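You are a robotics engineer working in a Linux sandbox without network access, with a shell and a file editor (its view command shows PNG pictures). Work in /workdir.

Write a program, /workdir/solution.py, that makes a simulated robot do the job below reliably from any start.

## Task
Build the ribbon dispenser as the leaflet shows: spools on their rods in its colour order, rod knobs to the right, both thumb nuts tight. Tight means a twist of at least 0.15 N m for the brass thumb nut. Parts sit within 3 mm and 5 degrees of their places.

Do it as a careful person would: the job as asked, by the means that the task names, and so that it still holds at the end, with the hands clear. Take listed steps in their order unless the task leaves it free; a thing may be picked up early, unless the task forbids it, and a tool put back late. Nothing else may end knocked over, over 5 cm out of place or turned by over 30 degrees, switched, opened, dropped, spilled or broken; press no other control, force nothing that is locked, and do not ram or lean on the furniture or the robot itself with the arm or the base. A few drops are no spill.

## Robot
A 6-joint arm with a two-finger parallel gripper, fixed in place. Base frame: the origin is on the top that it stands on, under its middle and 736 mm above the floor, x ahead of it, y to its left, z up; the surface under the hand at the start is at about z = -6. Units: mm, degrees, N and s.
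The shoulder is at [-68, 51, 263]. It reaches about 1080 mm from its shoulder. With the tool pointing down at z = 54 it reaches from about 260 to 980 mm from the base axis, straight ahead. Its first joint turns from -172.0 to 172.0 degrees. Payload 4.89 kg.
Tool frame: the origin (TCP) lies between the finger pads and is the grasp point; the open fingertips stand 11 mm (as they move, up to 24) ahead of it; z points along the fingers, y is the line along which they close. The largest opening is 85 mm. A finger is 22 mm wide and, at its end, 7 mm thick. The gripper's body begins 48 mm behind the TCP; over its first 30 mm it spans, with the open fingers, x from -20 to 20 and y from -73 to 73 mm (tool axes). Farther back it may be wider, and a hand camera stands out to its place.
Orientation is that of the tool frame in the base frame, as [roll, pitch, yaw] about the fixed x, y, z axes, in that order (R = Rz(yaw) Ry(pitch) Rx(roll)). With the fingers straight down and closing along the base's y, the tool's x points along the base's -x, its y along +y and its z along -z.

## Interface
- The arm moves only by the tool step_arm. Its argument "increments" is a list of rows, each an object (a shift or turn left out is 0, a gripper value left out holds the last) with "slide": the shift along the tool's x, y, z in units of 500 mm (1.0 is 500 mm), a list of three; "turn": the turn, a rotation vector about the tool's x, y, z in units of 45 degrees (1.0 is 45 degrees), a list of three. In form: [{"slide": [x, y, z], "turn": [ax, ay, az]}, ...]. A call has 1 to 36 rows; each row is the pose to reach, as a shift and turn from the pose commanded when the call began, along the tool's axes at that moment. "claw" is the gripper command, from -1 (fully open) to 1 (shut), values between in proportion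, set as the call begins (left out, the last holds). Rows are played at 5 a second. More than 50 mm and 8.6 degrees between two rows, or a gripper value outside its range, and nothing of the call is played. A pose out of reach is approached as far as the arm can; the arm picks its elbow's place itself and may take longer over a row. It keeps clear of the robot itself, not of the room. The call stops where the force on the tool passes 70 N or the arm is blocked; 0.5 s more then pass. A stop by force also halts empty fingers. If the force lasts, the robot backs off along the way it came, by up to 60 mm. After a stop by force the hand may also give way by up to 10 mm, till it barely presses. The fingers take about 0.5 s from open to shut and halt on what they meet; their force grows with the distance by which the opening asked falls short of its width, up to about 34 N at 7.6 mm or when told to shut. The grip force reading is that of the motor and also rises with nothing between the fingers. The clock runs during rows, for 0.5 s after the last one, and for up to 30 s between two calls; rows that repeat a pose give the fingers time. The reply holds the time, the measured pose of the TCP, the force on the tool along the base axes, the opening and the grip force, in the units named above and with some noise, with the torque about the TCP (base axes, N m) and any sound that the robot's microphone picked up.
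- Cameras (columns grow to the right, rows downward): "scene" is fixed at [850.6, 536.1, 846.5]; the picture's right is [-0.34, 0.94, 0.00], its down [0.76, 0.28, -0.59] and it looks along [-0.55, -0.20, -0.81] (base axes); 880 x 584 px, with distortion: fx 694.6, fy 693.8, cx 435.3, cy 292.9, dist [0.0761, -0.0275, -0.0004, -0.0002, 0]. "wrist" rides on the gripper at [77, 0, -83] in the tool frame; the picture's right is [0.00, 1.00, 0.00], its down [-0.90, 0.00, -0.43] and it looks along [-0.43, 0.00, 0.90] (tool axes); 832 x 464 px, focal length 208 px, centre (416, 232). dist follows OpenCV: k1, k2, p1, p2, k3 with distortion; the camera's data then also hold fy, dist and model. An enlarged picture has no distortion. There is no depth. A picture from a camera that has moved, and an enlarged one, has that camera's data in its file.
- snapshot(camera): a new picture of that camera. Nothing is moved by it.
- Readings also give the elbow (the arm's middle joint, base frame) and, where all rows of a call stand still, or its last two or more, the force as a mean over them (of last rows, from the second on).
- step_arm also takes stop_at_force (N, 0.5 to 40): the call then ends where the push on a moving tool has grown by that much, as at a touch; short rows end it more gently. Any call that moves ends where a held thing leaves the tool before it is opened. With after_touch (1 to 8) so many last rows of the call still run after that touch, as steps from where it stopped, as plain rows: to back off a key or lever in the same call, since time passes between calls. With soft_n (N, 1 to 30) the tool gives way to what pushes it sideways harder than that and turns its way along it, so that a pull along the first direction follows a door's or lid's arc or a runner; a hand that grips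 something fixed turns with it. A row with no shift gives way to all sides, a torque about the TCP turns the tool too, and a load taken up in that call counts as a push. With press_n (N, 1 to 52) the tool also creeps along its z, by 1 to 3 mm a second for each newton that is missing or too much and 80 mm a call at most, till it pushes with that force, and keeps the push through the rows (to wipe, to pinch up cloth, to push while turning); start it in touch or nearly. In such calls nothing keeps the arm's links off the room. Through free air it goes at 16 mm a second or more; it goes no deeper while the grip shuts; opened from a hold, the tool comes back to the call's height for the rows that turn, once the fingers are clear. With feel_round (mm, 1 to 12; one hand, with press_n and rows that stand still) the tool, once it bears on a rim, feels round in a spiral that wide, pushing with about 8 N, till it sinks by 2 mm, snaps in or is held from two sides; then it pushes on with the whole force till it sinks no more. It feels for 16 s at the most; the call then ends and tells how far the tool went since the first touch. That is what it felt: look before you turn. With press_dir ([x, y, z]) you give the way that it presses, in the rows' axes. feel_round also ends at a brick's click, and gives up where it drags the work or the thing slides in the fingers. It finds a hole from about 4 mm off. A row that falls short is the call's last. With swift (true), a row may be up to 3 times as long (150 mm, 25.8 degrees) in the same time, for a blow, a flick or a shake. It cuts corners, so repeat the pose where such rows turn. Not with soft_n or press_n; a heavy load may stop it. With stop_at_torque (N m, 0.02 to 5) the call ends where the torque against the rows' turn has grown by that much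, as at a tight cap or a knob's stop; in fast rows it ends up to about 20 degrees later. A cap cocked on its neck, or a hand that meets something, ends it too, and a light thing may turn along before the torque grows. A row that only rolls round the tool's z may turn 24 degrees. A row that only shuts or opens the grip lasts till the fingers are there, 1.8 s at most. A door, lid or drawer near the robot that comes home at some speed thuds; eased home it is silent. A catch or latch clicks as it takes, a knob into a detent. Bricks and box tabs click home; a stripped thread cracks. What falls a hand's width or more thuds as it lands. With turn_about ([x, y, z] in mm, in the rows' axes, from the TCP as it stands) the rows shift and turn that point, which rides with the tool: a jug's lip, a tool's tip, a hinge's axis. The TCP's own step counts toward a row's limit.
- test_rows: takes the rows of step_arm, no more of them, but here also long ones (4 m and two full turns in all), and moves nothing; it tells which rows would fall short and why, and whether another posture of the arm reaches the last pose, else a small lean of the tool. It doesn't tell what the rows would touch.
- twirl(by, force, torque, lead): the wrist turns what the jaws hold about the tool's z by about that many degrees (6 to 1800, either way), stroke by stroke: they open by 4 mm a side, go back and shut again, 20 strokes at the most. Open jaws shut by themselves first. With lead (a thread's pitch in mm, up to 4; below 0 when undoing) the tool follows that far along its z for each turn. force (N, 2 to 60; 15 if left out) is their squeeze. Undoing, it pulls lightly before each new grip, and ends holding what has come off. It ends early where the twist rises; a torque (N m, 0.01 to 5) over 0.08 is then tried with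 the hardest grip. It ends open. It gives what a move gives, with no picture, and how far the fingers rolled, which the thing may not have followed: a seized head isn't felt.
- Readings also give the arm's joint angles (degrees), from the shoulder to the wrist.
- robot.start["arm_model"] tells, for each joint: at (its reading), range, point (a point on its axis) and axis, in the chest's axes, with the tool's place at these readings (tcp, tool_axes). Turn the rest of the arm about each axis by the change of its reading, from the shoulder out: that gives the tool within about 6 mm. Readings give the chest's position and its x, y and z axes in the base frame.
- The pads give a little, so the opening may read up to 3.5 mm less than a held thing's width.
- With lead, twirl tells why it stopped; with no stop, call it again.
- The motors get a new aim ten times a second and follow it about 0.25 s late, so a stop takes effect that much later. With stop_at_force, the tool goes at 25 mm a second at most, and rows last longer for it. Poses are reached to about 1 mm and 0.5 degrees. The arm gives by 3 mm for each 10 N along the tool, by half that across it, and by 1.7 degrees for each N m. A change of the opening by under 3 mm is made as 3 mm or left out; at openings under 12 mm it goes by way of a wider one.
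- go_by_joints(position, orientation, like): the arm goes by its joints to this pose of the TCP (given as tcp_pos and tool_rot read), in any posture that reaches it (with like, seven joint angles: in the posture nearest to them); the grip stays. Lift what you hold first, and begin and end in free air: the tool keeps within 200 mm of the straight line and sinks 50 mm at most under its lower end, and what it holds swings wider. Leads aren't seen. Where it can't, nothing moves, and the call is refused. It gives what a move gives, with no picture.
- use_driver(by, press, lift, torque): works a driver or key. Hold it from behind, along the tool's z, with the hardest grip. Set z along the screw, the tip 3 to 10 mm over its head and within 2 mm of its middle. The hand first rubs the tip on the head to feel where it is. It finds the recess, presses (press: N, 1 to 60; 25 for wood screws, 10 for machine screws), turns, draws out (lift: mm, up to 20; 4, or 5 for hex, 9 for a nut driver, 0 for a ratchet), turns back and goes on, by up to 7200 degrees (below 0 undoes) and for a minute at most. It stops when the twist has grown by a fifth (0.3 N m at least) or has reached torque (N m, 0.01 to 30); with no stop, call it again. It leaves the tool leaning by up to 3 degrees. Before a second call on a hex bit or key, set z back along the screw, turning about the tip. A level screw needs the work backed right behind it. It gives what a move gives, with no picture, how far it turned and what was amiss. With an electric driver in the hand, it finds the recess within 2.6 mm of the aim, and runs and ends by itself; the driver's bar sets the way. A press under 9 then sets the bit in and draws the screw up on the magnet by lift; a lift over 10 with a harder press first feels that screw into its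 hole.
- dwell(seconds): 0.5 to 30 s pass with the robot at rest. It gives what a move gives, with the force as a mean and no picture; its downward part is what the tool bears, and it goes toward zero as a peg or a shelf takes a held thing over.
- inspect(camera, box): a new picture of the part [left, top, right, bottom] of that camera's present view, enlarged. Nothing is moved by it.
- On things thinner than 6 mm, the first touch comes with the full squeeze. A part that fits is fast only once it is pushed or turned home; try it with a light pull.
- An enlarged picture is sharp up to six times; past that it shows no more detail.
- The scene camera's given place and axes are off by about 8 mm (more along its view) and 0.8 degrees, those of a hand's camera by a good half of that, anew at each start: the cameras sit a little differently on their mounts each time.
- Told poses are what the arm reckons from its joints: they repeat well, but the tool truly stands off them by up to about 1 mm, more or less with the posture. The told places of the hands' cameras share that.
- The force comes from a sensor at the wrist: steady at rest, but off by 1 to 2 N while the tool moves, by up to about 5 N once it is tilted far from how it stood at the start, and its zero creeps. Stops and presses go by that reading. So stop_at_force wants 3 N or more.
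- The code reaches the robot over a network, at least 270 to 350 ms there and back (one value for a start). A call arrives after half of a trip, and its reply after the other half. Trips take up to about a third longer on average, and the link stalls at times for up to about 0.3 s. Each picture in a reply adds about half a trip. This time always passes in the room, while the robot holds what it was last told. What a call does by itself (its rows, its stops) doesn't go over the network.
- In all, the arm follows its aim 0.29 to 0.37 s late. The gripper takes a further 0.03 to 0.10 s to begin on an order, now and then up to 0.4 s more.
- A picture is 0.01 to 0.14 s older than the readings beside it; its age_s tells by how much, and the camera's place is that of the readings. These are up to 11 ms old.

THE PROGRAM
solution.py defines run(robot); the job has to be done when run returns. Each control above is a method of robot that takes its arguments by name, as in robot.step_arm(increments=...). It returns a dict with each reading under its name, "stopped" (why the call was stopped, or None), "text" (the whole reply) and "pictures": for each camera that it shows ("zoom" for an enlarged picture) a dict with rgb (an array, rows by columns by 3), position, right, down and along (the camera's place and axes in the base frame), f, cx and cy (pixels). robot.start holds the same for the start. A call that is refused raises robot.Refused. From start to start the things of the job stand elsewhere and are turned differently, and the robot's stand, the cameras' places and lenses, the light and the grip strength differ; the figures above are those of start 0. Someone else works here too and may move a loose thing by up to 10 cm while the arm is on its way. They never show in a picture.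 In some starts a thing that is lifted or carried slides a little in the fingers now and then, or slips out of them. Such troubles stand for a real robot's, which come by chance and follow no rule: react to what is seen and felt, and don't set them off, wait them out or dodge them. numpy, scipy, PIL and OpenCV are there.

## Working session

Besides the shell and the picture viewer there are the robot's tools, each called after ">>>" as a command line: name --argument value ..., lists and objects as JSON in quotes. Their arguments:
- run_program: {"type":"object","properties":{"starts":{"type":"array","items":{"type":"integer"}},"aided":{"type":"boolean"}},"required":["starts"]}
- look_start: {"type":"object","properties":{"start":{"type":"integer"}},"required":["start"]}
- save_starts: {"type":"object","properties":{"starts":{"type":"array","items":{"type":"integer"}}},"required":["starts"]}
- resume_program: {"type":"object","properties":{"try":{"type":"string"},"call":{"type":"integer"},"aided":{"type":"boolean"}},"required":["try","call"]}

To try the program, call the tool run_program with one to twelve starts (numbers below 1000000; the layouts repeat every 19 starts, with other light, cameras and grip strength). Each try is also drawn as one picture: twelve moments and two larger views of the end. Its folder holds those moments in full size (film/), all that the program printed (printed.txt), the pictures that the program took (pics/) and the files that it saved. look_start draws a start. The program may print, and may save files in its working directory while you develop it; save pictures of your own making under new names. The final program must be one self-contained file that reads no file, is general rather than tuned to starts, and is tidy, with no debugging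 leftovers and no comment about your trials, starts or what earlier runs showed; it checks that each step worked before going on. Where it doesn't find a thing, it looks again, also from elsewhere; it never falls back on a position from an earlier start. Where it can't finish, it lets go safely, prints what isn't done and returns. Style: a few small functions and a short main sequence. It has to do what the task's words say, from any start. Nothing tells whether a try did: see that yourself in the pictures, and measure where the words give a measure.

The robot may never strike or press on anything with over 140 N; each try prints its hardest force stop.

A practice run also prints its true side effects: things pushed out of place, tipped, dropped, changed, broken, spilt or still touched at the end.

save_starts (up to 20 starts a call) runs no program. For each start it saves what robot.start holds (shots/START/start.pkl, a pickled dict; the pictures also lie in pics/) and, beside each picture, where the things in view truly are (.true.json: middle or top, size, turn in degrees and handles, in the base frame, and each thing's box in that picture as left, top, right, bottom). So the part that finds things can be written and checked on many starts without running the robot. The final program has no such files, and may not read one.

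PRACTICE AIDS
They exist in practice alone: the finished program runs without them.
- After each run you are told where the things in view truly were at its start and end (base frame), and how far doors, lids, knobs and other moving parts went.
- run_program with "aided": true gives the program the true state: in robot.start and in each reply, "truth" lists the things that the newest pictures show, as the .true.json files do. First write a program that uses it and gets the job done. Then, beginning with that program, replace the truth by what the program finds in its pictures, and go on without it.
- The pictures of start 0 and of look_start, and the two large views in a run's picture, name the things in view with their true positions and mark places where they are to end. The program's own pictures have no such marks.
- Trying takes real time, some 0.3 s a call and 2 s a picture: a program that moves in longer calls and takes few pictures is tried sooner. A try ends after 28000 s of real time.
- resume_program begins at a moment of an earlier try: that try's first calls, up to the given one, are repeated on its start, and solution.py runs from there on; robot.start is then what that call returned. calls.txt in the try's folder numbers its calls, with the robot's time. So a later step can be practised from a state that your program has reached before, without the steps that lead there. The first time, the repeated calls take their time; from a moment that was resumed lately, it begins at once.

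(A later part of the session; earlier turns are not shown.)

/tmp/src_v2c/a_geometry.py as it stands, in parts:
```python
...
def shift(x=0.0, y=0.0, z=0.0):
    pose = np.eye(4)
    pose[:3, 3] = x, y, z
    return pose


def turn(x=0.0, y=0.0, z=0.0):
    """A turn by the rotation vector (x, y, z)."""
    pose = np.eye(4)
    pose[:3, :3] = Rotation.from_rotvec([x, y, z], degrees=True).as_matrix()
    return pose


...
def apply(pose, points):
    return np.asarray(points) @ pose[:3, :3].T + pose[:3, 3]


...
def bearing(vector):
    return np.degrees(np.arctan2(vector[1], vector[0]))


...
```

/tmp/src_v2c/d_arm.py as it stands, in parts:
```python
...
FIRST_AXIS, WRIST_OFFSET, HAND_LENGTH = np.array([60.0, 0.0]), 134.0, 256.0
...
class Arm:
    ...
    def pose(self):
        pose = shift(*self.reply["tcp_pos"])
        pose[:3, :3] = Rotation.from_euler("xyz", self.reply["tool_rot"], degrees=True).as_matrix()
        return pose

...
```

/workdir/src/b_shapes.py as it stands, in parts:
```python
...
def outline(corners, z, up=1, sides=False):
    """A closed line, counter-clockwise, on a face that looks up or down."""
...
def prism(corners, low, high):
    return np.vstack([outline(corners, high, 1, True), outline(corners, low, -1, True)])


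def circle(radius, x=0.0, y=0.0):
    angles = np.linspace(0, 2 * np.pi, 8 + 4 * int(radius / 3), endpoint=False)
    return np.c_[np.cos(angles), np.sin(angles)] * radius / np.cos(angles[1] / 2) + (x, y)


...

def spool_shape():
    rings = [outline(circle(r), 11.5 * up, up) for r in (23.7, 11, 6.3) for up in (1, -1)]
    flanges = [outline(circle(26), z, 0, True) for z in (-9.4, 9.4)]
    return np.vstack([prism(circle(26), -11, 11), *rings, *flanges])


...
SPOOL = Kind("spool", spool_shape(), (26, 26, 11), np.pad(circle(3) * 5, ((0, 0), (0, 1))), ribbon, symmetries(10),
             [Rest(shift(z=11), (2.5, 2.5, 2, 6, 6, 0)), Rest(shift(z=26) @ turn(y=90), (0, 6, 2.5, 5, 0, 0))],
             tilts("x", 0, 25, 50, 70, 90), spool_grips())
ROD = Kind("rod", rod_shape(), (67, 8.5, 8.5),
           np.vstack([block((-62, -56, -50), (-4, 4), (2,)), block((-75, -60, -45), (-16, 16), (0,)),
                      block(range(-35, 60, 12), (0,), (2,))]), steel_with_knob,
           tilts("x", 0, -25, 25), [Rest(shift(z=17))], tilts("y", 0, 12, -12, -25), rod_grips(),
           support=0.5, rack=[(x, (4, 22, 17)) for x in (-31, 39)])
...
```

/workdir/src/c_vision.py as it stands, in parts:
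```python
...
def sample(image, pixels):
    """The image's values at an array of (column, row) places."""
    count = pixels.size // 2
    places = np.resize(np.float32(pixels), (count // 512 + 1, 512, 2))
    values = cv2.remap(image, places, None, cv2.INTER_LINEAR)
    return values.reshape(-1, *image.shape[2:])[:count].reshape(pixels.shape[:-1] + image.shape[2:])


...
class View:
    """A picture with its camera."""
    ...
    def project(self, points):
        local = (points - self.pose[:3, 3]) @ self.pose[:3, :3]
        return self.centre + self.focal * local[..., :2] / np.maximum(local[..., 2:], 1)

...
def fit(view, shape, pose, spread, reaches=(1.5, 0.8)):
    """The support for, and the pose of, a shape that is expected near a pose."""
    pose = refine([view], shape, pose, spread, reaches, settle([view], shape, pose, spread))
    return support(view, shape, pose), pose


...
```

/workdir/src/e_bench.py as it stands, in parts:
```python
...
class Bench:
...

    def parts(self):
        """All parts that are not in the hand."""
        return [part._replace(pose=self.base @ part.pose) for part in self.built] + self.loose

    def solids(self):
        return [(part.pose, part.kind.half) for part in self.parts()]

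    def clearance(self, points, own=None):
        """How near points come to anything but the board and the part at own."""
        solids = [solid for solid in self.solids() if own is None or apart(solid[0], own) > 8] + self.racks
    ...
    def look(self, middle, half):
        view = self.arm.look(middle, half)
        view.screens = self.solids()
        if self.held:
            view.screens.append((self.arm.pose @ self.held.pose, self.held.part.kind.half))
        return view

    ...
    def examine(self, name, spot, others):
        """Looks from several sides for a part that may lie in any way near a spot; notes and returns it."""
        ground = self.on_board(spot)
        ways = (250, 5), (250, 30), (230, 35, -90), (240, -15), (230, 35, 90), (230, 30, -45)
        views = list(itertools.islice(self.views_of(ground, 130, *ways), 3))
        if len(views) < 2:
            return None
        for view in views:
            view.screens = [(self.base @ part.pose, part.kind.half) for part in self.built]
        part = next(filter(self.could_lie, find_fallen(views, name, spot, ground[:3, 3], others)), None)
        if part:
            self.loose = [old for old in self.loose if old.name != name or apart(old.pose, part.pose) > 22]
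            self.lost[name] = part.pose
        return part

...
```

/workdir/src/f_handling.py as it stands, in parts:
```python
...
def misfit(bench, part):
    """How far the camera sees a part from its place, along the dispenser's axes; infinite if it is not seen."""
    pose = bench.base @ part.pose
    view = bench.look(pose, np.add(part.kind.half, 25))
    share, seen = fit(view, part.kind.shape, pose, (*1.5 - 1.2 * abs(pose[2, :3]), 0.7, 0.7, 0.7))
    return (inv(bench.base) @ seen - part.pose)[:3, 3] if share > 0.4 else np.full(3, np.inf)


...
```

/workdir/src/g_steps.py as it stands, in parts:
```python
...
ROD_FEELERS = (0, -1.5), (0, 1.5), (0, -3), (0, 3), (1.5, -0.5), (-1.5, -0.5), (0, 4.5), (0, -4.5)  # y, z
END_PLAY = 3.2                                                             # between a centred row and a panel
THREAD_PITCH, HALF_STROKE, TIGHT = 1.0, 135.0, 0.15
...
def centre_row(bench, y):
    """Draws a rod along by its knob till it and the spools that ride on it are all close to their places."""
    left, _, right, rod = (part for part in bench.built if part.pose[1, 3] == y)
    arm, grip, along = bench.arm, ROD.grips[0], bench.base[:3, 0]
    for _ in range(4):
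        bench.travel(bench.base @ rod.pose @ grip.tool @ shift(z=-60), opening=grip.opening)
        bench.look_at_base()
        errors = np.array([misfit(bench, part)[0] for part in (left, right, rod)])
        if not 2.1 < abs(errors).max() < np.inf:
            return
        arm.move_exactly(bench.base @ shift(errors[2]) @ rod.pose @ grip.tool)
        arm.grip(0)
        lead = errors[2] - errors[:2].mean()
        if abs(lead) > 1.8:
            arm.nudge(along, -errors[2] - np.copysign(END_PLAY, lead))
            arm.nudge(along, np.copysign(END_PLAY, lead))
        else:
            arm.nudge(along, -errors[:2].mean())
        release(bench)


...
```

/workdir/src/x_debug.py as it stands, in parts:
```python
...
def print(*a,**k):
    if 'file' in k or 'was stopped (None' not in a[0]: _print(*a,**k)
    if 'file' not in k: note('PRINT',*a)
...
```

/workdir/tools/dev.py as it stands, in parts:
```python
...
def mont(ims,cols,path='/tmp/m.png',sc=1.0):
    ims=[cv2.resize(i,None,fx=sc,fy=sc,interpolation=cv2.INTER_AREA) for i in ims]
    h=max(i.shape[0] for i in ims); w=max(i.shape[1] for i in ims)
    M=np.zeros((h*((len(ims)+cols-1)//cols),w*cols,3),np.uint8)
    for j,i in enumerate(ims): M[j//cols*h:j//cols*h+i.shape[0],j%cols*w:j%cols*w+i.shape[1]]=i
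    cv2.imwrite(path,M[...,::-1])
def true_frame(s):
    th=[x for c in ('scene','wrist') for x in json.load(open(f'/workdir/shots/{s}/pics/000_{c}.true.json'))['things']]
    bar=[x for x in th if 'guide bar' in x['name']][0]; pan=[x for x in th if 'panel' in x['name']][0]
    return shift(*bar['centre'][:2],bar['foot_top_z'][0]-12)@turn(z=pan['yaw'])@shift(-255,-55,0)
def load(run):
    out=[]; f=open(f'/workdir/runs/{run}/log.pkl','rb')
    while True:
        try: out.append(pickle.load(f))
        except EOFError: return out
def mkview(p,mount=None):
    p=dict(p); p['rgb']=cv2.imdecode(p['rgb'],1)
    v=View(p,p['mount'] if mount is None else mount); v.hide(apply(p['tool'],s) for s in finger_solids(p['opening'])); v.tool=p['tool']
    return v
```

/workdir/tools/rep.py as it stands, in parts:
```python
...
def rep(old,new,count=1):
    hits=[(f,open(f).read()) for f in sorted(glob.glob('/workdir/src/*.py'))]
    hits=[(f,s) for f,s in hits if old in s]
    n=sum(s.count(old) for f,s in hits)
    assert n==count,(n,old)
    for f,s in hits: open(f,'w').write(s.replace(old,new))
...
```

```bash
cd /workdir && cat tools/dev.py; grep -n "FIT" runs/038_start13/debug.txt | tail -42 | cut -c1-200; python3 - <<'E'
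exec(open('/workdir/tools/dev.py').read())
P=[p for p in load('038_start13') if 'rgb' in p]
for t in P[-1]['truth']: print(t)
E
```

```text
import glob,json,pickle,time,sys,os
for f in sorted(glob.glob('/workdir/src/[a-w]_*.py')): exec(compile(open(f).read(),f,'exec'))
np.set_printoptions(suppress=True,precision=2,linewidth=170)
def overlay(view,items,img=None):
    im=view.rgb.copy() if img is None else img
    if img is None: im[view.clear==0]=im[view.clear==0]//2+np.uint8([60,0,60])
    for shape,pose in items:
        rows=view.facing(shape,pose)
        if not len(rows): continue
        px,_=view.draw(rows,pose); ok=view.match(rows,pose,0.7)[2]
        for p,o in zip(px,ok): cv2.circle(im,tuple(np.int32(p*16)),16,(0,255,0) if o else (255,0,0),-1,cv2.LINE_AA,4)
    return im
def mont(ims,cols,path='/tmp/m.png',sc=1.0):
    ims=[cv2.resize(i,None,fx=sc,fy=sc,interpolation=cv2.INTER_AREA) for i in ims]
    h=max(i.shape[0] for i in ims); w=max(i.shape[1] for i in ims)
    M=np.zeros((h*((len(ims)+cols-1)//cols),w*cols,3),np.uint8)
    for j,i in enumerate(ims): M[j//cols*h:j//cols*h+i.shape[0],j%cols*w:j%cols*w+i.shape[1]]=i
    cv2.imwrite(path,M[...,::-1])
def true_frame(s):
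    th=[x for c in ('scene','wrist') for x in json.load(open(f'/workdir/shots/{s}/pics/000_{c}.true.json'))['things']]
    bar=[x for x in th if 'guide bar' in x['name']][0]; pan=[x for x in th if 'panel' in x['name']][0]
    return shift(*bar['centre'][:2],bar['foot_top_z'][0]-12)@turn(z=pan['yaw'])@shift(-255,-55,0)
def load(run):
    out=[]; f=open(f'/workdir/runs/{run}/log.pkl','rb')
    while True:
        try: out.append(pickle.load(f))
        except EOFError: return out
def mkview(p,mount=None):
    p=dict(p); p['rgb']=cv2.imdecode(p['rgb'],1)
    v=View(p,p['mount'] if mount is None else mount); v.hide(apply(p['tool'],s) for s in finger_solids(p['opening'])); v.tool=p['tool']
    return v
505:  FIT v147 hover_over<pick 0.89 [  11.8 -142.7    7.5] d [-0.4  0.3  0.   0.   0.  -0. ] -true brass thum [-1.3 -0.5 -0.3] tilt 0
509:  FIT v148 pick<pick 0.90 [  11.4 -143.3    7.5] d [ 0.2 -0.3 -0.   0.   0.1  0. ] -true brass thum [-1.8 -0.1 -0.4] tilt 0
511:  FIT v149 look_at_held<carry 0.60 [-49.9 -69.6  66.6] d [ 0.  0.  0. -0. -0.  0.] -true brass thum [-0.5 -0.2 -0.2] tilt 0
512:  FIT v149 look_at_held<carry 0.82 [-50.7 -68.4  66.3] d [-1.1  0.1  0.3  0.  -0.9  0. ] -true brass thum [-1.3  0.9 -0.6] tilt 0
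513:  FIT v150 look_at_base<fit_nut 0.83 [-0.8  0.8 25.2] d [-0.2  0.2  0.2  0.   0.  -0.2] -true dispenser  [-1.   0.4  0.3] tilt 0
566:  FIT v151 misfit<confirm 0.68 [-50.7 -69.6  46.6] d [ 0.5 -0.1 -0.   0.1  0.1  0. ] -true brass thum [-1.3 -0.3  0.8] tilt 0
572:  FIT v153 hover_over<pick 0.96 [  62.6 -143.1    7.5] d [-0.6 -0.   0.   0.   0.  -0. ] -true brass thum [-1.6 -0.6 -0.3] tilt 0
576:  FIT v154 pick<pick 0.96 [  62.3 -143.2    7.5] d [-0.1 -0.4  0.   0.1  0.1  0. ] -true brass thum [-0.9 -0.7 -0.3] tilt 0
578:  FIT v155 look_at_held<carry 0.83 [ 48.8 -68.9  66.1] d [ 0. -0. -0.  0. -0. -0.] -true brass thum [-0.8 -1.  -0.7] tilt 0
579:  FIT v155 look_at_held<carry 0.90 [ 48.7 -68.7  66.5] d [-0.1 -0.1 -0.4  0.  -0.2 -0. ] -true brass thum [-0.9 -0.8 -0.3] tilt 0
580:  FIT v156 look_at_base<fit_nut 0.82 [ 0.4  1.2 25. ] d [ 1.2  0.4  0.   0.   0.  -0.1] -true dispenser  [0.2 0.8 0.2] tilt 0
640:  FIT v157 misfit<confirm 0.88 [ 48.3 -70.9  46.5] d [ 0.6 -2.8 -0.   0.  -0.   0. ] -true brass thum [-1.4 -1.   0.7] tilt 0
642:  FIT v158 look_at_base<centre_row 0.81 [-0.4 -0.5 25.2] d [-0.8 -1.7  0.2  0.   0.  -0.2] -true dispenser  [-0.6 -0.9  0.4] tilt 0
643:  FIT v159 misfit<centre_row 0.98 [-20.7  47.7  51.7] d [-0.   1.1  2.9  0.1  0.5  0. ] -true teal ribbo [-1.2 -1.1  0.9] tilt 90
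644:  FIT v160 misfit<centre_row 0.97 [24.1 47.1 51.8] d [-0.1  0.6  0.8 -0.   0.1  0. ] -true blue ribbo [-0.5 -0.2  1. ] tilt 90
645:  FIT v161 misfit<centre_row 0.75 [ 6.1 47.2 53.1] d [-1.3 -0.7 -0.1 -0.   0.2 -0.1] -true spool rod [-0.5 -0.4  0.3] tilt 90
656:  FIT v162 look_at_base<centre_row 0.91 [-0.3 -0.4 25.2] d [ 0.1  0.   0.2  0.   0.  -0. ] -true dispenser  [-0.5 -0.9  0.3] tilt 0
657:  FIT v163 misfit<centre_row 0.96 [-22.8  47.   51.7] d [-0.   0.3  0.8 -0.   0.4 -0. ] -true teal ribbo [-0.4 -0.7  0.9] tilt 90
658:  FIT v164 misfit<centre_row 0.98 [22.  46.7 51.8] d [-0.1  0.2 -1.4 -0.2  0.  -0. ] -true blue ribbo [-0.6 -0.6  0.9] tilt 90
659:  FIT v165 misfit<centre_row 0.78 [ 4.2 46.6 53.1] d [ 0.8 -0.  -0.  -0.  -0.2  0.2] -true spool rod [-0.4 -1.   0.3] tilt 90
661:  FIT v166 look_at_base<centre_row 0.91 [-0.2 -0.4 25.2] d [0.1 0.1 0.2 0.  0.  0. ] -true dispenser  [-0.5 -0.8  0.4] tilt 0
662:  FIT v167 misfit<centre_row 0.78 [-23.4 -12.8  51.8] d [-0.1  0.5  0.4  0.   0.3 -0. ] -true pink ribbo [-0.1 -0.4  0.9] tilt 90
663:  FIT v168 misfit<centre_row 0.81 [ 22.  -12.9  51.8] d [-0.1  0.5 -1.2  0.2 -0.1 -0. ] -true yellow rib [ 1.3 -1.1  0.9] tilt 90
664:  FIT v169 misfit<centre_row 0.77 [  3.6 -13.1  53.2] d [ 1.1 -0.3  0.  -0.  -0.   0. ] -true spool rod [-0.1 -0.6  0.4] tilt 90
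667:  FIT v170 look_at_base<inspect_work 0.94 [-0.5 -0.4 25. ] d [-0.2 -0.  -0.   0.   0.  -0. ] -true dispenser  [-0.7 -0.8  0.1] tilt 0
668:  FIT v171 misfit<inspect_work 0.87 [40.2 16.8 37.3] d [-0.4  0.2 -0.1 -0.   0.   0. ] -true green side [-0.4 -0.1 -0.5] tilt 0
669:  FIT v172 misfit<inspect_work 0.94 [-40.7  17.1  37.3] d [-0.3  0.2 -0.1  0.2  0.1  0. ] -true green side [-0.3 -0.9 -0.5] tilt 0
670:  FIT v173 misfit<inspect_work 0.94 [-22.8  47.1  51.5] d [-0.1  0.4  0.9 -0.3  0.1 -0. ] -true teal ribbo [-0.4 -0.6  0.7] tilt 90
671:  FIT v174 misfit<inspect_work 0.97 [-0.7 46.8 51.5] d [-0.1  0.2 -0.4 -0.3  0.1 -0. ] -true purple rib [-1.3 -0.7  0.7] tilt 90
672:  FIT v175 misfit<inspect_work 0.99 [21.7 46.4 51.5] d [-0.1 -0.1 -1.6 -0.2 -0.1 -0. ] -true blue ribbo [-1.  -0.9  0.7] tilt 90
673:  FIT v176 misfit<inspect_work 0.63 [ 3.6 46.6 53. ] d [ 1.1 -0.1  0.  -0.  -0.3  0.3] -true spool rod [-1.  -1.   0.2] tilt 90
674:  FIT v177 misfit<inspect_work 0.72 [-23.5 -12.8  51.5] d [-0.   0.5  0.5 -0.   0.1 -0. ] -true pink ribbo [-0.2 -0.4  0.7] tilt 90
675:  FIT v178 misfit<inspect_work 0.57 [ -2.7 -13.   51.5] d [ 0.   0.3 -2.1 -0.1 -0.1 -0. ] -true red ribbon [-1.4 -0.4  0.6] tilt 90
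676:  FIT v179 misfit<inspect_work 0.79 [ 20.  -11.6  51.4] d [ 0.   1.8 -3.   0.6 -0.2  0. ] -true yellow rib [-0.7  0.2  0.6] tilt 90
677:  FIT v180 misfit<inspect_work 0.68 [  3.4 -12.9  52.9] d [ 1.1 -0.5 -0.  -0.  -0.2 -0.1] -true spool rod [-0.3 -0.4  0.1] tilt 90
678:  FIT v181 misfit<inspect_work 0.93 [ -1.2 -69.8  34.5] d [ 0.3 -0.6  0.1 -0.4 -0.1  0.3] -true guide bar [-0.8 -0.1  0.7] tilt 0
679:  FIT v182 misfit<inspect_work 0.93 [-50.6 -70.4  46.5] d [ 0.3  0.   0.  -0.  -0.   0. ] -true brass thum [-0.3 -1.1  0.6] tilt 0
680:  FIT v183 misfit<inspect_work 0.91 [ 49.3 -70.8  46.5] d [ 0.2  0.1  0.  -0.  -0.1  0. ] -true brass thum [-0.4 -0.9  0.6] tilt 0
682:  FIT v184 look_at_base<inspect_work 0.91 [-1.  -0.3 25.2] d [-0.5  0.1  0.2  0.   0.   0. ] -true dispenser  [-1.2 -0.8  0.3] tilt 0
683:  FIT v185 misfit<inspect_work 0.68 [ 18.9 -12.8  51.6] d [ 0.   0.6 -3.6  0.1 -0.   0. ] -true yellow rib [-1.8 -0.9  0.8] tilt 90
686:  FIT v186 look_at_base<inspect_work 0.95 [-0.8 -0.4 25. ] d [ 0.1 -0.1 -0.   0.   0.  -0. ] -true dispenser  [-1.1 -0.9  0.1] tilt 0
687:  FIT v187 misfit<inspect_work 0.61 [ 19.1 -12.6  51.5] d [ 0.   1.  -3.5  0.  -0.1 -0. ] -true yellow rib [-1.6 -0.7  0.6] tilt 90
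{'name': 'green side panel', 'centre': [513.0, 101.0, 37.0], 'size': [8.0, 116.0, 59.0], 'yaw': -2.0, 'tilt': 0, 'foot_top_z': [7.0, 66.0]}
{'name': 'green side panel', 'centre': [594.0, 97.0, 37.0], 'size': [8.0, 116.0, 59.0], 'yaw': -3.0, 'tilt': 0, 'foot_top_z': [7.0, 66.0]}
{'name': 'spool rod', 'centre': [559.0, 129.0, 52.0], 'size': [17.0, 17.0, 134.0], 'yaw': -92.0, 'tilt': 90, 'foot_top_z': [42.0, 62.0]}
{'name': 'spool rod', 'centre': [556.0, 69.0, 52.0], 'size': [17.0, 17.0, 134.0], 'yaw': -92.0, 'tilt': 90, 'foot_top_z': [42.0, 62.0]}
{'name': 'pink ribbon spool', 'centre': [529.0, 70.0, 50.0], 'size': [52.0, 51.0, 22.0], 'yaw': 87.0, 'tilt': 90, 'foot_top_z': [16.0, 84.0]}
{'name': 'red ribbon spool', 'centre': [551.0, 69.0, 50.0], 'size': [52.0, 51.0, 22.0], 'yaw': 87.0, 'tilt': 90, 'foot_top_z': [14.0, 86.0]}
{'name': 'yellow ribbon spool', 'centre': [573.0, 69.0, 50.0], 'size': [52.0, 51.0, 22.0], 'yaw': 87.0, 'tilt': 90, 'foot_top_z': [14.0, 86.0]}
{'name': 'teal ribbon spool', 'centre': [532.0, 130.0, 50.0], 'size': [52.0, 51.0, 22.0], 'yaw': -92.0, 'tilt': 90, 'foot_top_z': [17.0, 84.0]}
{'name': 'purple ribbon spool', 'centre': [555.0, 129.0, 50.0], 'size': [52.0, 51.0, 22.0], 'yaw': 87.0, 'tilt': 90, 'foot_top_z': [24.0, 77.0]}
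{'name': 'blue ribbon spool', 'centre': [577.0, 128.0, 50.0], 'size': [52.0, 51.0, 22.0], 'yaw': 88.0, 'tilt': 90, 'foot_top_z': [16.0, 84.0]}
{'name': 'guide bar', 'centre': [550.0, 12.0, 33.0], 'size': [128.0, 20.0, 9.0], 'yaw': 178.0, 'tilt': 0, 'foot_top_z': [29.0, 38.0]}
{'name': 'brass thumb nut', 'centre': [500.0, 14.0, 45.0], 'size': [26.0, 25.0, 15.0], 'yaw': 34.0, 'tilt': 0, 'foot_top_z': [38.0, 53.0]}
{'name': 'brass thumb nut', 'centre': [600.0, 10.0, 45.0], 'size': [26.0, 25.0, 15.0], 'yaw': 29.0, 'tilt': 0, 'foot_top_z': [38.0, 53.0]}
{'name': 'dispenser base', 'centre': [553.0, 82.0, 24.0], 'size': [150.0, 180.0, 50.0], 'yaw': -3.0, 'tilt': 0, 'foot_top_z': [-1.0, 49.0]}
{'name': 'cream work board', 'centre': [552.0, 57.0, 4.0], 'size': [740.0, 340.0, 22.0], 'yaw': -2.0, 'tilt': 0, 'foot_top_z': [-7.0, 15.0]}
{'name': 'leaflet', 'centre': [639.0, 344.0, 126.0], 'size': [420.0, 193.0, 265.0], 'yaw': -1.0, 'tilt': 0, 'foot_top_z': [-7.0, 258.0]}
```

```bash
cd /workdir && cat tools/fits.py; python3 tools/fits.py 038_start13 164,168,175,179
```

```text
# fits.py run view[,view..] [cols] [crop]: overlays of the logged fits
exec(open('/workdir/tools/dev.py').read())
ims=[]
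args=sys.argv[1:]; cols=3; crop=150; sc=1.0; raw=False
for a in list(args):
    if '=' in a: exec(a); args.remove(a)
for run,nums in zip(args[::2],args[1::2]):
    L=load(run); P=[p for p in L if 'rgb' in p]; F=[p for p in L if 'fit' in p]
    for n in map(int,nums.split(',')):
        v=mkview(P[n]); fs=[f for f in F if f['fit']==n]
        if raw or not fs: ims.append(v.rgb[:,crop:832-crop]); continue
        for f in fs:
            v.screens=f['screens']; im=overlay(v,[(np.float64(f['shape']),f['pose'])])[:,crop:832-crop].copy()
            cv2.putText(im,f"{run} v{n} {f['who'][:14]}",(4,16),0,0.5,(255,255,0),1); ims.append(im)
mont(ims,cols,sc=sc)
```

View /tmp/m.png

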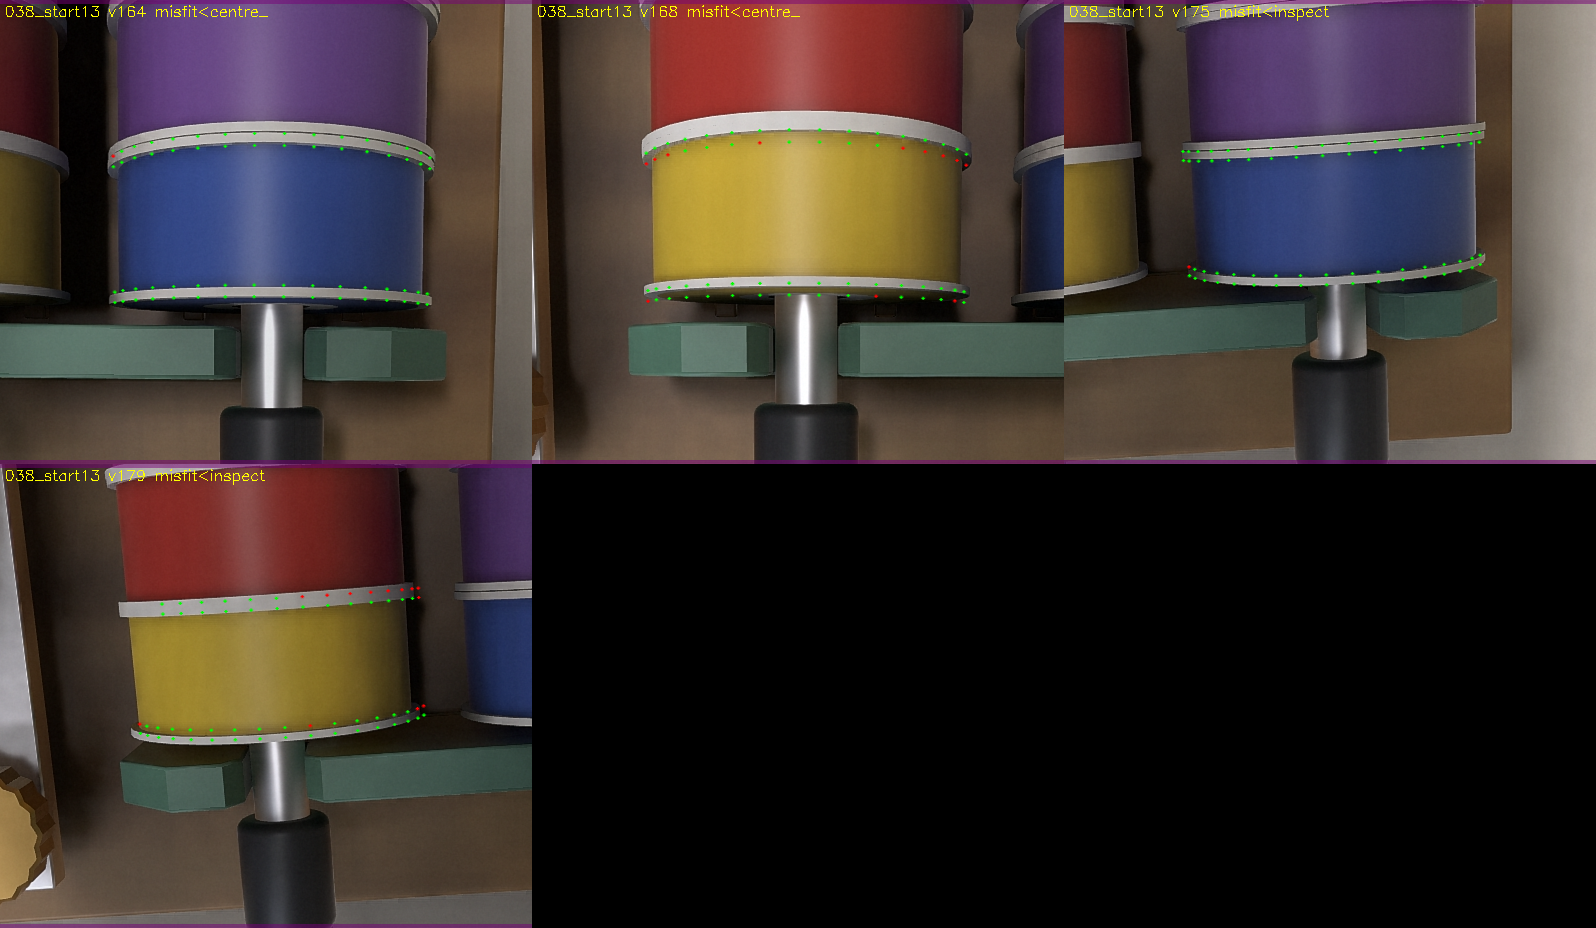

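```bash
cd /workdir && cat > tools/spoolfit.py <<'E'
exec(open('/workdir/tools/dev.py').read())
fl=np.vstack([outline(circle(26), z, 0, True) for z in (-9.4, 9.4)])
VAR={'old':SPOOL.shape,'fl':fl,'fl3':np.vstack([SPOOL.shape,fl,fl])}
res={}
for run in sys.argv[1:]:
    run=run.rstrip('/').split('/')[-1]
    L=load(run); P=[p for p in L if 'rgb' in p]; F=[p for p in L if 'fit' in p]; base=None
    for f in F:
        if f['who'].startswith('look_at_base'): base=f['pose']
        if not f['who'].startswith('misfit') or len(f['shape'])!=len(SPOOL.shape): continue
        p=P[f['fit']]
        if not p['truth']: continue
        v=mkview(p); v.screens=f['screens']; pose=f['prior']
        th=min(p['truth'],key=lambda t:norm(np.array(t['centre'])-pose[:3,3]))
        b=[t for t in p['truth'] if 'dispenser' in t['name']]
        if not b or 'ribbon' not in th['name'] or norm(np.array(th['centre'])-pose[:3,3])>5: continue
        true=(np.array(th['centre'])-b[0]['centre'])@base[:3,0]
        for k,s in VAR.items():
            sh,seen=fit(v,s,pose,(*1.5-1.2*abs(pose[2,:3]),0.7,0.7,0.7))
            res.setdefault((f['who'][7:],th['name'].split()[0],k),[]).append(((inv(base)@seen)[0,3]-true,sh,(inv(base)@(seen-pose))[1,3]))
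for key in sorted(res):
    a=np.array(res[key]); print(*key,len(a),'mean %.2f sd %.2f max %.2f share min %.2f mean %.2f  dy mean %.2f max %.2f'%(a[:,0].mean(),a[:,0].std(),abs(a[:,0]).max(),a[:,1].min(),a[:,1].mean(),a[:,2].mean(),abs(a[:,2]).max()))
E
time python3 tools/spoolfit.py runs/03[1-8]_*
```

```text
centre_row blue fl 32 mean 0.40 sd 0.59 max 1.45 share min 0.88 mean 0.96  dy mean 0.12 max 0.97
centre_row blue fl3 32 mean 0.24 sd 0.57 max 1.24 share min 0.83 mean 0.92  dy mean 0.22 max 1.22
centre_row blue old 32 mean 0.68 sd 0.76 max 2.38 share min 0.54 mean 0.87  dy mean 0.23 max 1.19
centre_row pink fl 20 mean 0.39 sd 0.45 max 1.19 share min 0.94 mean 0.98  dy mean -0.13 max 0.93
centre_row pink fl3 20 mean 0.21 sd 0.46 max 0.96 share min 0.86 mean 0.90  dy mean -0.16 max 0.88
centre_row pink old 20 mean 0.23 sd 0.46 max 0.99 share min 0.74 mean 0.80  dy mean -0.16 max 0.84
centre_row teal fl 32 mean 0.22 sd 0.67 max 1.99 share min 0.88 mean 0.98  dy mean 0.22 max 0.99
centre_row teal fl3 32 mean -0.01 sd 0.61 max 1.87 share min 0.88 mean 0.93  dy mean 0.23 max 1.05
centre_row teal old 32 mean 0.13 sd 0.65 max 2.04 share min 0.75 mean 0.86  dy mean 0.26 max 1.08
centre_row yellow fl 20 mean 0.55 sd 0.42 max 1.35 share min 0.85 mean 0.94  dy mean 0.16 max 0.61
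centre_row yellow fl3 20 mean 0.40 sd 0.42 max 1.20 share min 0.79 mean 0.87  dy mean 0.32 max 1.16
centre_row yellow old 20 mean 1.15 sd 0.69 max 2.49 share min 0.74 mean 0.82  dy mean 0.03 max 0.66
confirm blue fl 48 mean 0.48 sd 1.28 max 4.07 share min 0.00 mean 0.79  dy mean -0.24 max 1.80
confirm blue fl3 48 mean 0.52 sd 1.33 max 4.07 share min 0.00 mean 0.78  dy mean -0.22 max 1.83
confirm blue old 48 mean 0.53 sd 1.30 max 4.07 share min 0.00 mean 0.77  dy mean -0.19 max 1.79
confirm pink fl 12 mean -0.21 sd 0.59 max 1.06 share min 0.97 mean 0.99  dy mean -0.25 max 1.18
confirm pink fl3 12 mean 0.21 sd 0.58 max 0.97 share min 0.97 mean 0.99  dy mean -0.45 max 1.20
confirm pink old 12 mean 0.14 sd 0.58 max 1.02 share min 0.97 mean 0.99  dy mean -0.42 max 1.16
confirm purple fl 13 mean 0.04 sd 0.83 max 1.35 share min 0.94 mean 0.98  dy mean -0.07 max 1.36
confirm purple fl3 13 mean -0.09 sd 1.09 max 1.54 share min 0.89 mean 0.97  dy mean -0.17 max 1.39
confirm purple old 13 mean -0.39 sd 0.93 max 1.59 share min 0.94 mean 0.97  dy mean -0.28 max 1.39
confirm red fl 12 mean 0.11 sd 0.79 max 1.53 share min 0.91 mean 0.99  dy mean -0.30 max 1.17
confirm red fl3 12 mean -0.16 sd 0.87 max 1.88 share min 0.88 mean 0.95  dy mean -0.55 max 1.19
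confirm red old 12 mean -0.13 sd 0.95 max 1.77 share min 0.82 mean 0.96  dy mean -0.38 max 1.23
confirm teal fl 13 mean 0.09 sd 0.65 max 1.46 share min 0.94 mean 0.99  dy mean -0.15 max 1.21
confirm teal fl3 13 mean 0.22 sd 0.75 max 1.68 share min 0.91 mean 0.98  dy mean -0.14 max 1.30
confirm teal old 13 mean 0.14 sd 0.74 max 1.60 share min 0.88 mean 0.98  dy mean -0.15 max 1.29
confirm yellow fl 33 mean 0.43 sd 0.82 max 2.14 share min 0.00 mean 0.79  dy mean -0.02 max 1.29
confirm yellow fl3 33 mean 0.36 sd 0.83 max 2.03 share min 0.00 mean 0.78  dy mean 0.10 max 1.52
confirm yellow old 33 mean 0.22 sd 1.05 max 2.03 share min 0.00 mean 0.78  dy mean 0.05 max 1.45
inspect_work blue fl 16 mean 0.13 sd 0.51 max 1.08 share min 0.85 mean 0.92  dy mean 0.05 max 0.41
inspect_work blue fl3 16 mean 0.10 sd 0.50 max 0.94 share min 0.82 mean 0.90  dy mean 0.10 max 0.69
inspect_work blue old 16 mean 0.11 sd 0.48 max 0.89 share min 0.72 mean 0.86  dy mean 0.24 max 0.91
inspect_work pink fl 12 mean 0.08 sd 0.48 max 0.85 share min 0.72 mean 0.89  dy mean 0.04 max 0.41
inspect_work pink fl3 12 mean -0.01 sd 0.41 max 0.69 share min 0.71 mean 0.84  dy mean 0.11 max 0.64
inspect_work pink old 12 mean 0.04 sd 0.39 max 0.74 share min 0.72 mean 0.77  dy mean 0.12 max 0.67
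inspect_work purple fl 16 mean 0.15 sd 0.46 max 1.03 share min 0.79 mean 0.89  dy mean -0.07 max 0.34
inspect_work purple fl3 16 mean 0.06 sd 0.47 max 1.03 share min 0.60 mean 0.82  dy mean -0.04 max 1.76
inspect_work purple old 16 mean 0.07 sd 1.04 max 2.14 share min 0.57 mean 0.79  dy mean 0.20 max 0.54
inspect_work red fl 12 mean 0.49 sd 0.30 max 1.10 share min 0.64 mean 0.90  dy mean 0.12 max 0.40
inspect_work red fl3 12 mean 0.36 sd 0.35 max 1.05 share min 0.59 mean 0.73  dy mean 0.24 max 1.31
inspect_work red old 12 mean 0.36 sd 1.07 max 1.81 share min 0.53 mean 0.64  dy mean 0.13 max 0.92
inspect_work teal fl 14 mean 0.10 sd 0.41 max 0.68 share min 0.85 mean 0.92  dy mean 0.48 max 0.87
inspect_work teal fl3 14 mean 0.06 sd 0.41 max 0.75 share min 0.83 mean 0.92  dy mean 0.66 max 1.10
inspect_work teal old 14 mean 0.03 sd 0.42 max 0.66 share min 0.71 mean 0.88  dy mean 0.56 max 1.00
inspect_work yellow fl 12 mean 0.41 sd 0.49 max 1.01 share min 0.85 mean 0.94  dy mean 0.17 max 0.64
inspect_work yellow fl3 12 mean 0.40 sd 0.39 max 0.89 share min 0.82 mean 0.85  dy mean 0.33 max 1.02
inspect_work yellow old 12 mean 0.13 sd 0.46 max 0.84 share min 0.61 mean 0.74  dy mean 0.43 max 1.85
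real	1m38.090s
user	1m36.317s
sys	0m1.578s
```

```bash
cd /workdir && cat > tools/rowseq.py <<'E'
exec(open('/workdir/tools/dev.py').read())
fl=np.vstack([outline(circle(26), z, 0, True) for z in (-9.4, 9.4)])
S=np.vstack([SPOOL.shape,fl,fl])
for run in sys.argv[1:]:
    run=run.rstrip('/').split('/')[-1]
    L=load(run); P=[p for p in L if 'rgb' in p]; F=[p for p in L if 'fit' in p]; base=None; out=[]; last=-9
    for f in F:
        if f['who'].startswith('look_at_base'): base=f['pose']
        if not f['who'].startswith('misfit<centre'): continue
        p=P[f['fit']]; pose=f['prior']; seen=f['pose']; w=(inv(base)@pose)[:3,3]
        if len(f['shape'])!=len(ROD.shape):
            v=mkview(p); v.screens=f['screens']
            sh,seen=fit(v,S,pose,(*1.5-1.2*abs(pose[2,:3]),0.7,0.7,0.7))
        if w[0]<-20: out.append(('|' if f['fit']-last>3 else '')+(' B' if w[1]>0 else ' F'))
        last=f['fit']; out.append('%.1f'%(inv(base)@(seen-pose))[0,3])
    if out: print(run,*out)
E
python3 tools/rowseq.py runs/03[1-8]_*
```

```text
031_start0 | B -0.6 -3.3 -2.3  B 0.5 -1.9 -1.1 | F 1.3 -1.3 -0.5 | B 0.8 -1.2 -0.7  F 1.4 -1.1 -0.5
032_start1 | B 0.9 -1.8 -1.0 | F 1.2 -1.7 -0.7 | B 1.8 -0.5 0.0  F 1.4 -1.3 -0.3
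032_start3 | B 0.8 -1.8 -0.6 | F 0.6 -1.9 -0.5 | B 0.3 -1.3 -0.2  F 0.6 -1.9 -0.7
033_start0 | B 0.1 -2.3 -1.1  B 1.0 -1.5 -0.3 | B 1.0 -1.1 -0.5
033_start10 | B 1.1 -1.6 -0.7 | F 1.1 -1.7 -0.1 | B 0.1 -1.8 4.8  B 1.1 -1.7 0.3  F 1.3 -1.6 -0.1
033_start6 | B -1.5 -4.3 -3.2  B 0.2 -2.6 -1.5 | B 1.8 -1.7 -1.3
034_start9 | B 0.8 -1.9 -1.5 | B -0.0 -2.8 -1.7
035_start11 | B 0.4 -2.6 -1.6  B 0.9 -2.0 -1.1 | F 0.4 -2.4 -0.9  F 1.2 -1.5 -0.3 | B 1.3 -1.7 -0.7  F 1.3 -1.7 -0.4
038_start13 | B 0.9 -1.7 -1.0 | F 0.6 -2.1 -0.9 | B 2.9 0.8 1.3  B 0.7 -1.3 -0.8  F 0.3 -2.4 -1.1
038_start14 | B 0.2 -2.1 -2.1  B 1.1 -1.3 -1.4 | F 0.6 -1.8 -1.2 | B 0.8 -0.9 -0.9  F 0.8 -1.8 -1.0
038_start17 | B 1.1 -1.6 -0.7 | F 0.9 -1.9 -0.1 | B 1.5 -1.1 -0.1  F 1.0 -1.8 0.0
038_start5 | B 0.4 -2.4 -1.6 | F 1.0 -1.9 -0.8 | B 2.8 0.6 1.0  B 1.1 -1.2 -0.6  F 3.5 0.9 1.4  F 0.9 -1.7 -1.0
```

```bash
cd /workdir && cat tools/rep.py; python3 - <<'E'
exec(open('tools/rep.py').read())
rep('''def spool_shape():
    rings = [outline(circle(r), 11.5 * up, up) for r in (23.7, 11, 6.3) for up in (1, -1)]
    flanges = [outline(circle(26), z, 0, True) for z in (-9.4, 9.4)]
    return np.vstack([prism(circle(26), -11, 11), *rings, *flanges])
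''','''def spool_shape(ribbon_weight=1):
    """The ribbon's borders can be weighted: they alone tell apart spools that touch."""
    rings = [outline(circle(r), 11.5 * up, up) for r in (23.7, 11, 6.3) for up in (1, -1)]
    borders = [outline(circle(26), z, 0, True) for z in (-9.4, 9.4)]
    return np.vstack([prism(circle(26), -11, 11), *rings, *borders * ribbon_weight])
''')
rep('''    pose = bench.base @ part.pose
    view = bench.look(pose, np.add(part.kind.half, 25))
    share, seen = fit(view, part.kind.shape, pose,''','''    pose, shape = bench.base @ part.pose, spool_shape(3) if part.kind is SPOOL else part.kind.shape
    view = bench.look(pose, np.add(part.kind.half, 25))
    share, seen = fit(view, shape, pose,''')
rep('END_PLAY = 3.2 ','END_PLAY = 4.0 ')
rep('if not 2.1 < abs','if not 2 < abs')
rep('''    def parts(self):
        """All parts that are not in the hand."""
        return [part._replace(pose=self.base @ part.pose) for part in self.built] + self.loose

    def solids(self):
        return [(part.pose, part.kind.half) for part in self.parts()]
''','''    def solids(self):
        """The poses and half sizes of the built parts, then of the loose ones."""
        built = [(self.base @ part.pose, part.kind.half) for part in self.built]
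        return built + [(part.pose, part.kind.half) for part in self.loose]
''')
rep('''            view.screens = [(self.base @ part.pose, part.kind.half) for part in self.built]
''','''            view.screens = self.solids()[:len(self.built)]
''')
E
grep -n "\.parts()" src/* tools/*; grep -n "STEP\|PICK\|PRINT\|test_rows\|INJECT\|SURVEY\|EXAM" runs/038_start17/debug.txt | head -40 | cut -c1-230
```

```text
import glob
def rep(old,new,count=1):
    hits=[(f,open(f).read()) for f in sorted(glob.glob('/workdir/src/*.py'))]
    hits=[(f,s) for f,s in hits if old in s]
    n=sum(s.count(old) for f,s in hits)
    assert n==count,(n,old)
    for f,s in hits: open(f,'w').write(s.replace(old,new))
def redef(name,new):
    """replace a whole def (function or method) by name"""
    import re
    n=0
    for f in sorted(glob.glob('/workdir/src/[a-w]*.py')):
        s=open(f).read(); m=re.search(r'^( *)def '+name+r'\(',s,re.M)
        if not m: continue
        ind=len(m.group(1)); lines=s[m.start():].split('\n'); k=1
        while k<len(lines) and (not lines[k].strip() or len(lines[k])-len(lines[k].lstrip())>ind): k+=1
        j=k
        while not lines[k-1].strip(): k-=1
        if not new: out=s[:m.start()]+'\n'.join(lines[j:])
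        else: out=s[:m.start()]+new.strip('\n')+'\n'+'\n'.join(lines[k:])
        open(f,'w').write(out.rstrip('\n')+'\n'); n+=1
    assert n==1,(n,name)
1:STEP get_bearings 0 call None
11:  SURVEY v5 bar[255  55] red[235 -75] purple[140 -75] nut[  53 -174] yellow[ 117 -156] rod[150  51] rod[202  51]
13:  SURVEY v6 nut[ -51 -144] nut[  53 -174] rod[144  51] blue[-133 -129] yellow[ 120 -154] purple[140 -75]
15:  SURVEY v7 pink[-230  -60] blue[-134 -128] teal[-213 -201] panel[-145   64] panel[-200   60]
16:STEP fit_panel 40.5 0 call 22
18:  SURVEY v8 panel[-145   60] blue[-133 -125] pink[-229  -59] panel[-200   60]
19:  PICK panel grip 0 [-144.8   60.1   61. ] [264.5   0.    0.    0. ]
27:INJECT panel [-73.2  43.4  57.9]
29:PRINT right panel: a move was stopped (None).
32:STEP fit_panel 40.5 0 call 38
34:  SURVEY v11 nut[ -51 -144] blue[-133 -128]
38:  EXAMINE v12 panel [-45.  43.  28.] h90 [0.  1.  0.1] true [-200.   60.   32.]t0 [-45.  43.  28.]t85
39:  PICK panel grip 2 [-47.5  37.3  46.8] [87.1 44.5 -8.8  0. ]
54:  PICK panel grip 1 [ -22. -110.   80.] [-5.3  4.2 44.8  0. ]
70:STEP fit_panel -40.5 1 call 81
72:  SURVEY v23 pink[-231  -62] panel[-200   60]
76:  EXAMINE v24 panel [-200.   60.   31.] h90 [0. 0. 1.] true [-200.   60.   32.]t0 [41. 17. 38.]t0
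77:  PICK panel grip 9 [-200.1  108.    60.5] [264.8   0.2   0.1   0. ]
92:  PICK panel grip 0 [-140.  -50.   59.] [219.7   0.    0.    0. ]
100:INJECT panel [-117.2  -35.4   56.4]
102:PRINT left panel: a move was stopped (None).
105:STEP fit_panel -40.5 1 call 122
107:  SURVEY v32 nut[ -51 -144] pink[-230  -60] blue[-135 -130] panel[-117  -35]
111:  EXAMINE v33 panel [-117.  -35.   29.] h55 [0. 0. 1.] true [-117.  -36.   29.]t0 [41. 17. 38.]t0
112:  PICK panel grip 0 [-116.9  -35.4   58.4] [229.8   0.4  -0.2   0. ]
128:STEP fit_spool teal 47 2 call 149
130:  SURVEY v41 teal[-213 -203] nut[ -51 -144] blue[-133 -128]
131:  PICK teal grip 1 [-207.9 -207.9   24.5] [130.5  34.2  29.2   0. ]
141:INJECT teal [-166.4 -109.3   59.5]
143:PRINT teal spool: a move was stopped (None).
146:STEP fit_spool teal 47 2 call 168
148:  SURVEY v44 teal[-155  -69] blue[-134 -129] nut[ -51 -144] pink[-231  -59]
152:  EXAMINE v45 teal [-154.  -70.   11.] h130 [0. 0. 1.] true [-155.  -69.   11.]t0
153:  PICK teal grip 1 [-152.2  -76.    25.3] [104.7  43.5  11.4   0. ]
167:  PICK teal grip 0 [-140.   -50.    40.5] [84.7 -0.  -0.  -0. ]
189:STEP fit_spool purple 47 3 call 216
191:  SURVEY v57 purple[140 -75] red[235 -75] yellow[ 120 -154] rod[145  51] bar[255  55] nut[  53 -174] rod[200  51]
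192:  PICK purple grip 1 [141.1 -81.8  25.8] [93.7 44.9  2.9  0. ]
208:  PICK purple grip 0 [140.  -70.   40.5] [84.7 -0.  -0.  -0. ]
232:STEP fit_spool blue 47 4 call 260
```

```bash
cd /workdir && python3 - <<'E'
exec(open('/workdir/tools/dev.py').read())
for s in range(19):
    try: B=true_frame(s)
    except Exception as e: print(s,e); continue
    p=apply(B,(-200,60,61)); print(s,p.round(),round(norm(p[:2]-FIRST_AXIS)),round(bearing(B[:,0])),apply(inv(B),(60,0,0)).round())
E
cat tools/tr.sh
```

```text
0 [132. 362.  61.] 369 42 [-496. -161.    0.]
1 [ 91. 360.  65.] 362 48 [-488. -158.   -4.]
2 [133. 360.  66.] 368 43 [-499. -154.   -5.]
3 [329. 176.  65.] 322 3 [-478. -102.   -4.]
4 [ 57. 374.  61.] 374 52 [-492. -172.    0.]
5 [ 82. 373.  66.] 374 48 [-492. -174.   -5.]
6 [ 81. 369.  63.] 369 52 [-503. -150.   -2.]
7 [ 353. -109.   63.] 313 -48 [-477.  -85.   -2.]
8 [347. 198.  58.] 349 1 [-490. -133.    3.]
9 [ 68. 373.  58.] 373 52 [-498. -163.    3.]
10 [328. 201.  63.] 335 5 [-485. -117.   -2.]
11 [ 79. 361.  66.] 361 49 [-485. -163.   -5.]
12 [100. 356.  59.] 358 47 [-487. -153.    2.]
13 [355. 148.  60.] 330 -2 [-490.  -98.    1.]
14 [142. 356.  62.] 366 41 [-496. -155.   -1.]
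15 [337. 192.  64.] 337 5 [-493. -107.   -3.]
16 [352. 178.  65.] 342 -1 [-489. -123.   -4.]
17 [318. 119.  65.] 284 -5 [-447.  -81.   -4.]
18 [132. 354.  60.] 362 40 [-483. -165.    1.]
#!/bin/bash
for r in "$@"; do echo "== $r"; grep -n "INJECT\|PRINT\|EXAMINE\|PICK.*\(rod\|bar\|nut\|panel\)" $r/debug.txt | sed 's/\(PICK.*grip [0-9]*\).*/\1/' | tr -s ' ' | cut -c1-130 | grep -v "stopped (None" | awk '/ None true/{n++; if(n>2) next} !/ None true/{n=0} {print}' | head -${N:-40}; done
```

```bash
cd /workdir && ls; ls shots; ls look* 2>/dev/null | head -30; python3 - <<'E'
exec(open('/workdir/tools/dev.py').read())
ims=[]
for s in (0,3,7,13):
    for c in ('scene','wrist'):
        ims.append(cv2.imread(f'/workdir/shots/{s}/pics/000_{c}.png')[...,::-1])
mont(ims,4,sc=0.5)
E
```

```text
pics
runs
shots
solution.py
src
start0
tools
0
1
10
11
12
13
14
15
16
17
18
2
3
4
5
6
7
8
9
```

View /tmp/m.png

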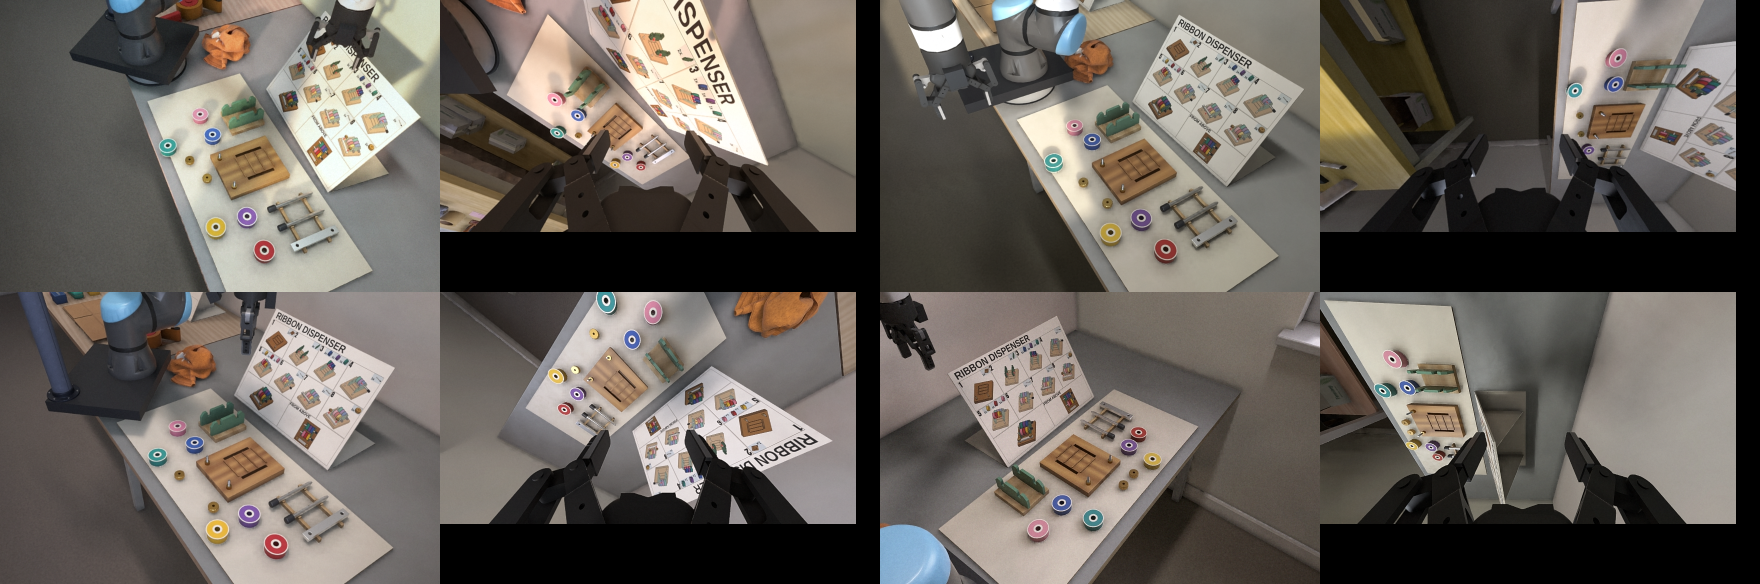

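```bash
cd /workdir && python3 - <<'E'
exec(open('/workdir/tools/dev.py').read())
ims=[]
for s in range(19):
    im=cv2.imread(f'/workdir/shots/{s}/pics/000_scene.png')[...,::-1].copy()
    p=pickle.load(open(f'/workdir/shots/{s}/start.pkl','rb'))['pictures']['scene']
    th=[x for x in json.load(open(f'/workdir/shots/{s}/pics/000_scene.true.json'))['things'] if x['name']=='leaflet']
    if not th: print(s,'none'); continue
    t=th[0]; F=shift(*t['centre'])@turn(z=t['yaw'])@shift(0,-35,0)@turn(x=65)
    v=View(p)
    xs=np.arange(-230,230,1.0); ys=np.arange(130,-170,-1.0)
    P=apply(F,np.dstack([*np.meshgrid(xs,ys),np.zeros((len(ys),len(xs)))]))
    o=sample(im,v.project(P)).copy(); cv2.putText(o,str(s),(4,290),0,0.8,(255,255,0),2); ims.append(o)
mont(ims,4,sc=1)
E
```

```text
1 none
2 none
3 none
4 none
6 none
8 none
9 none
11 none
12 none
18 none
```

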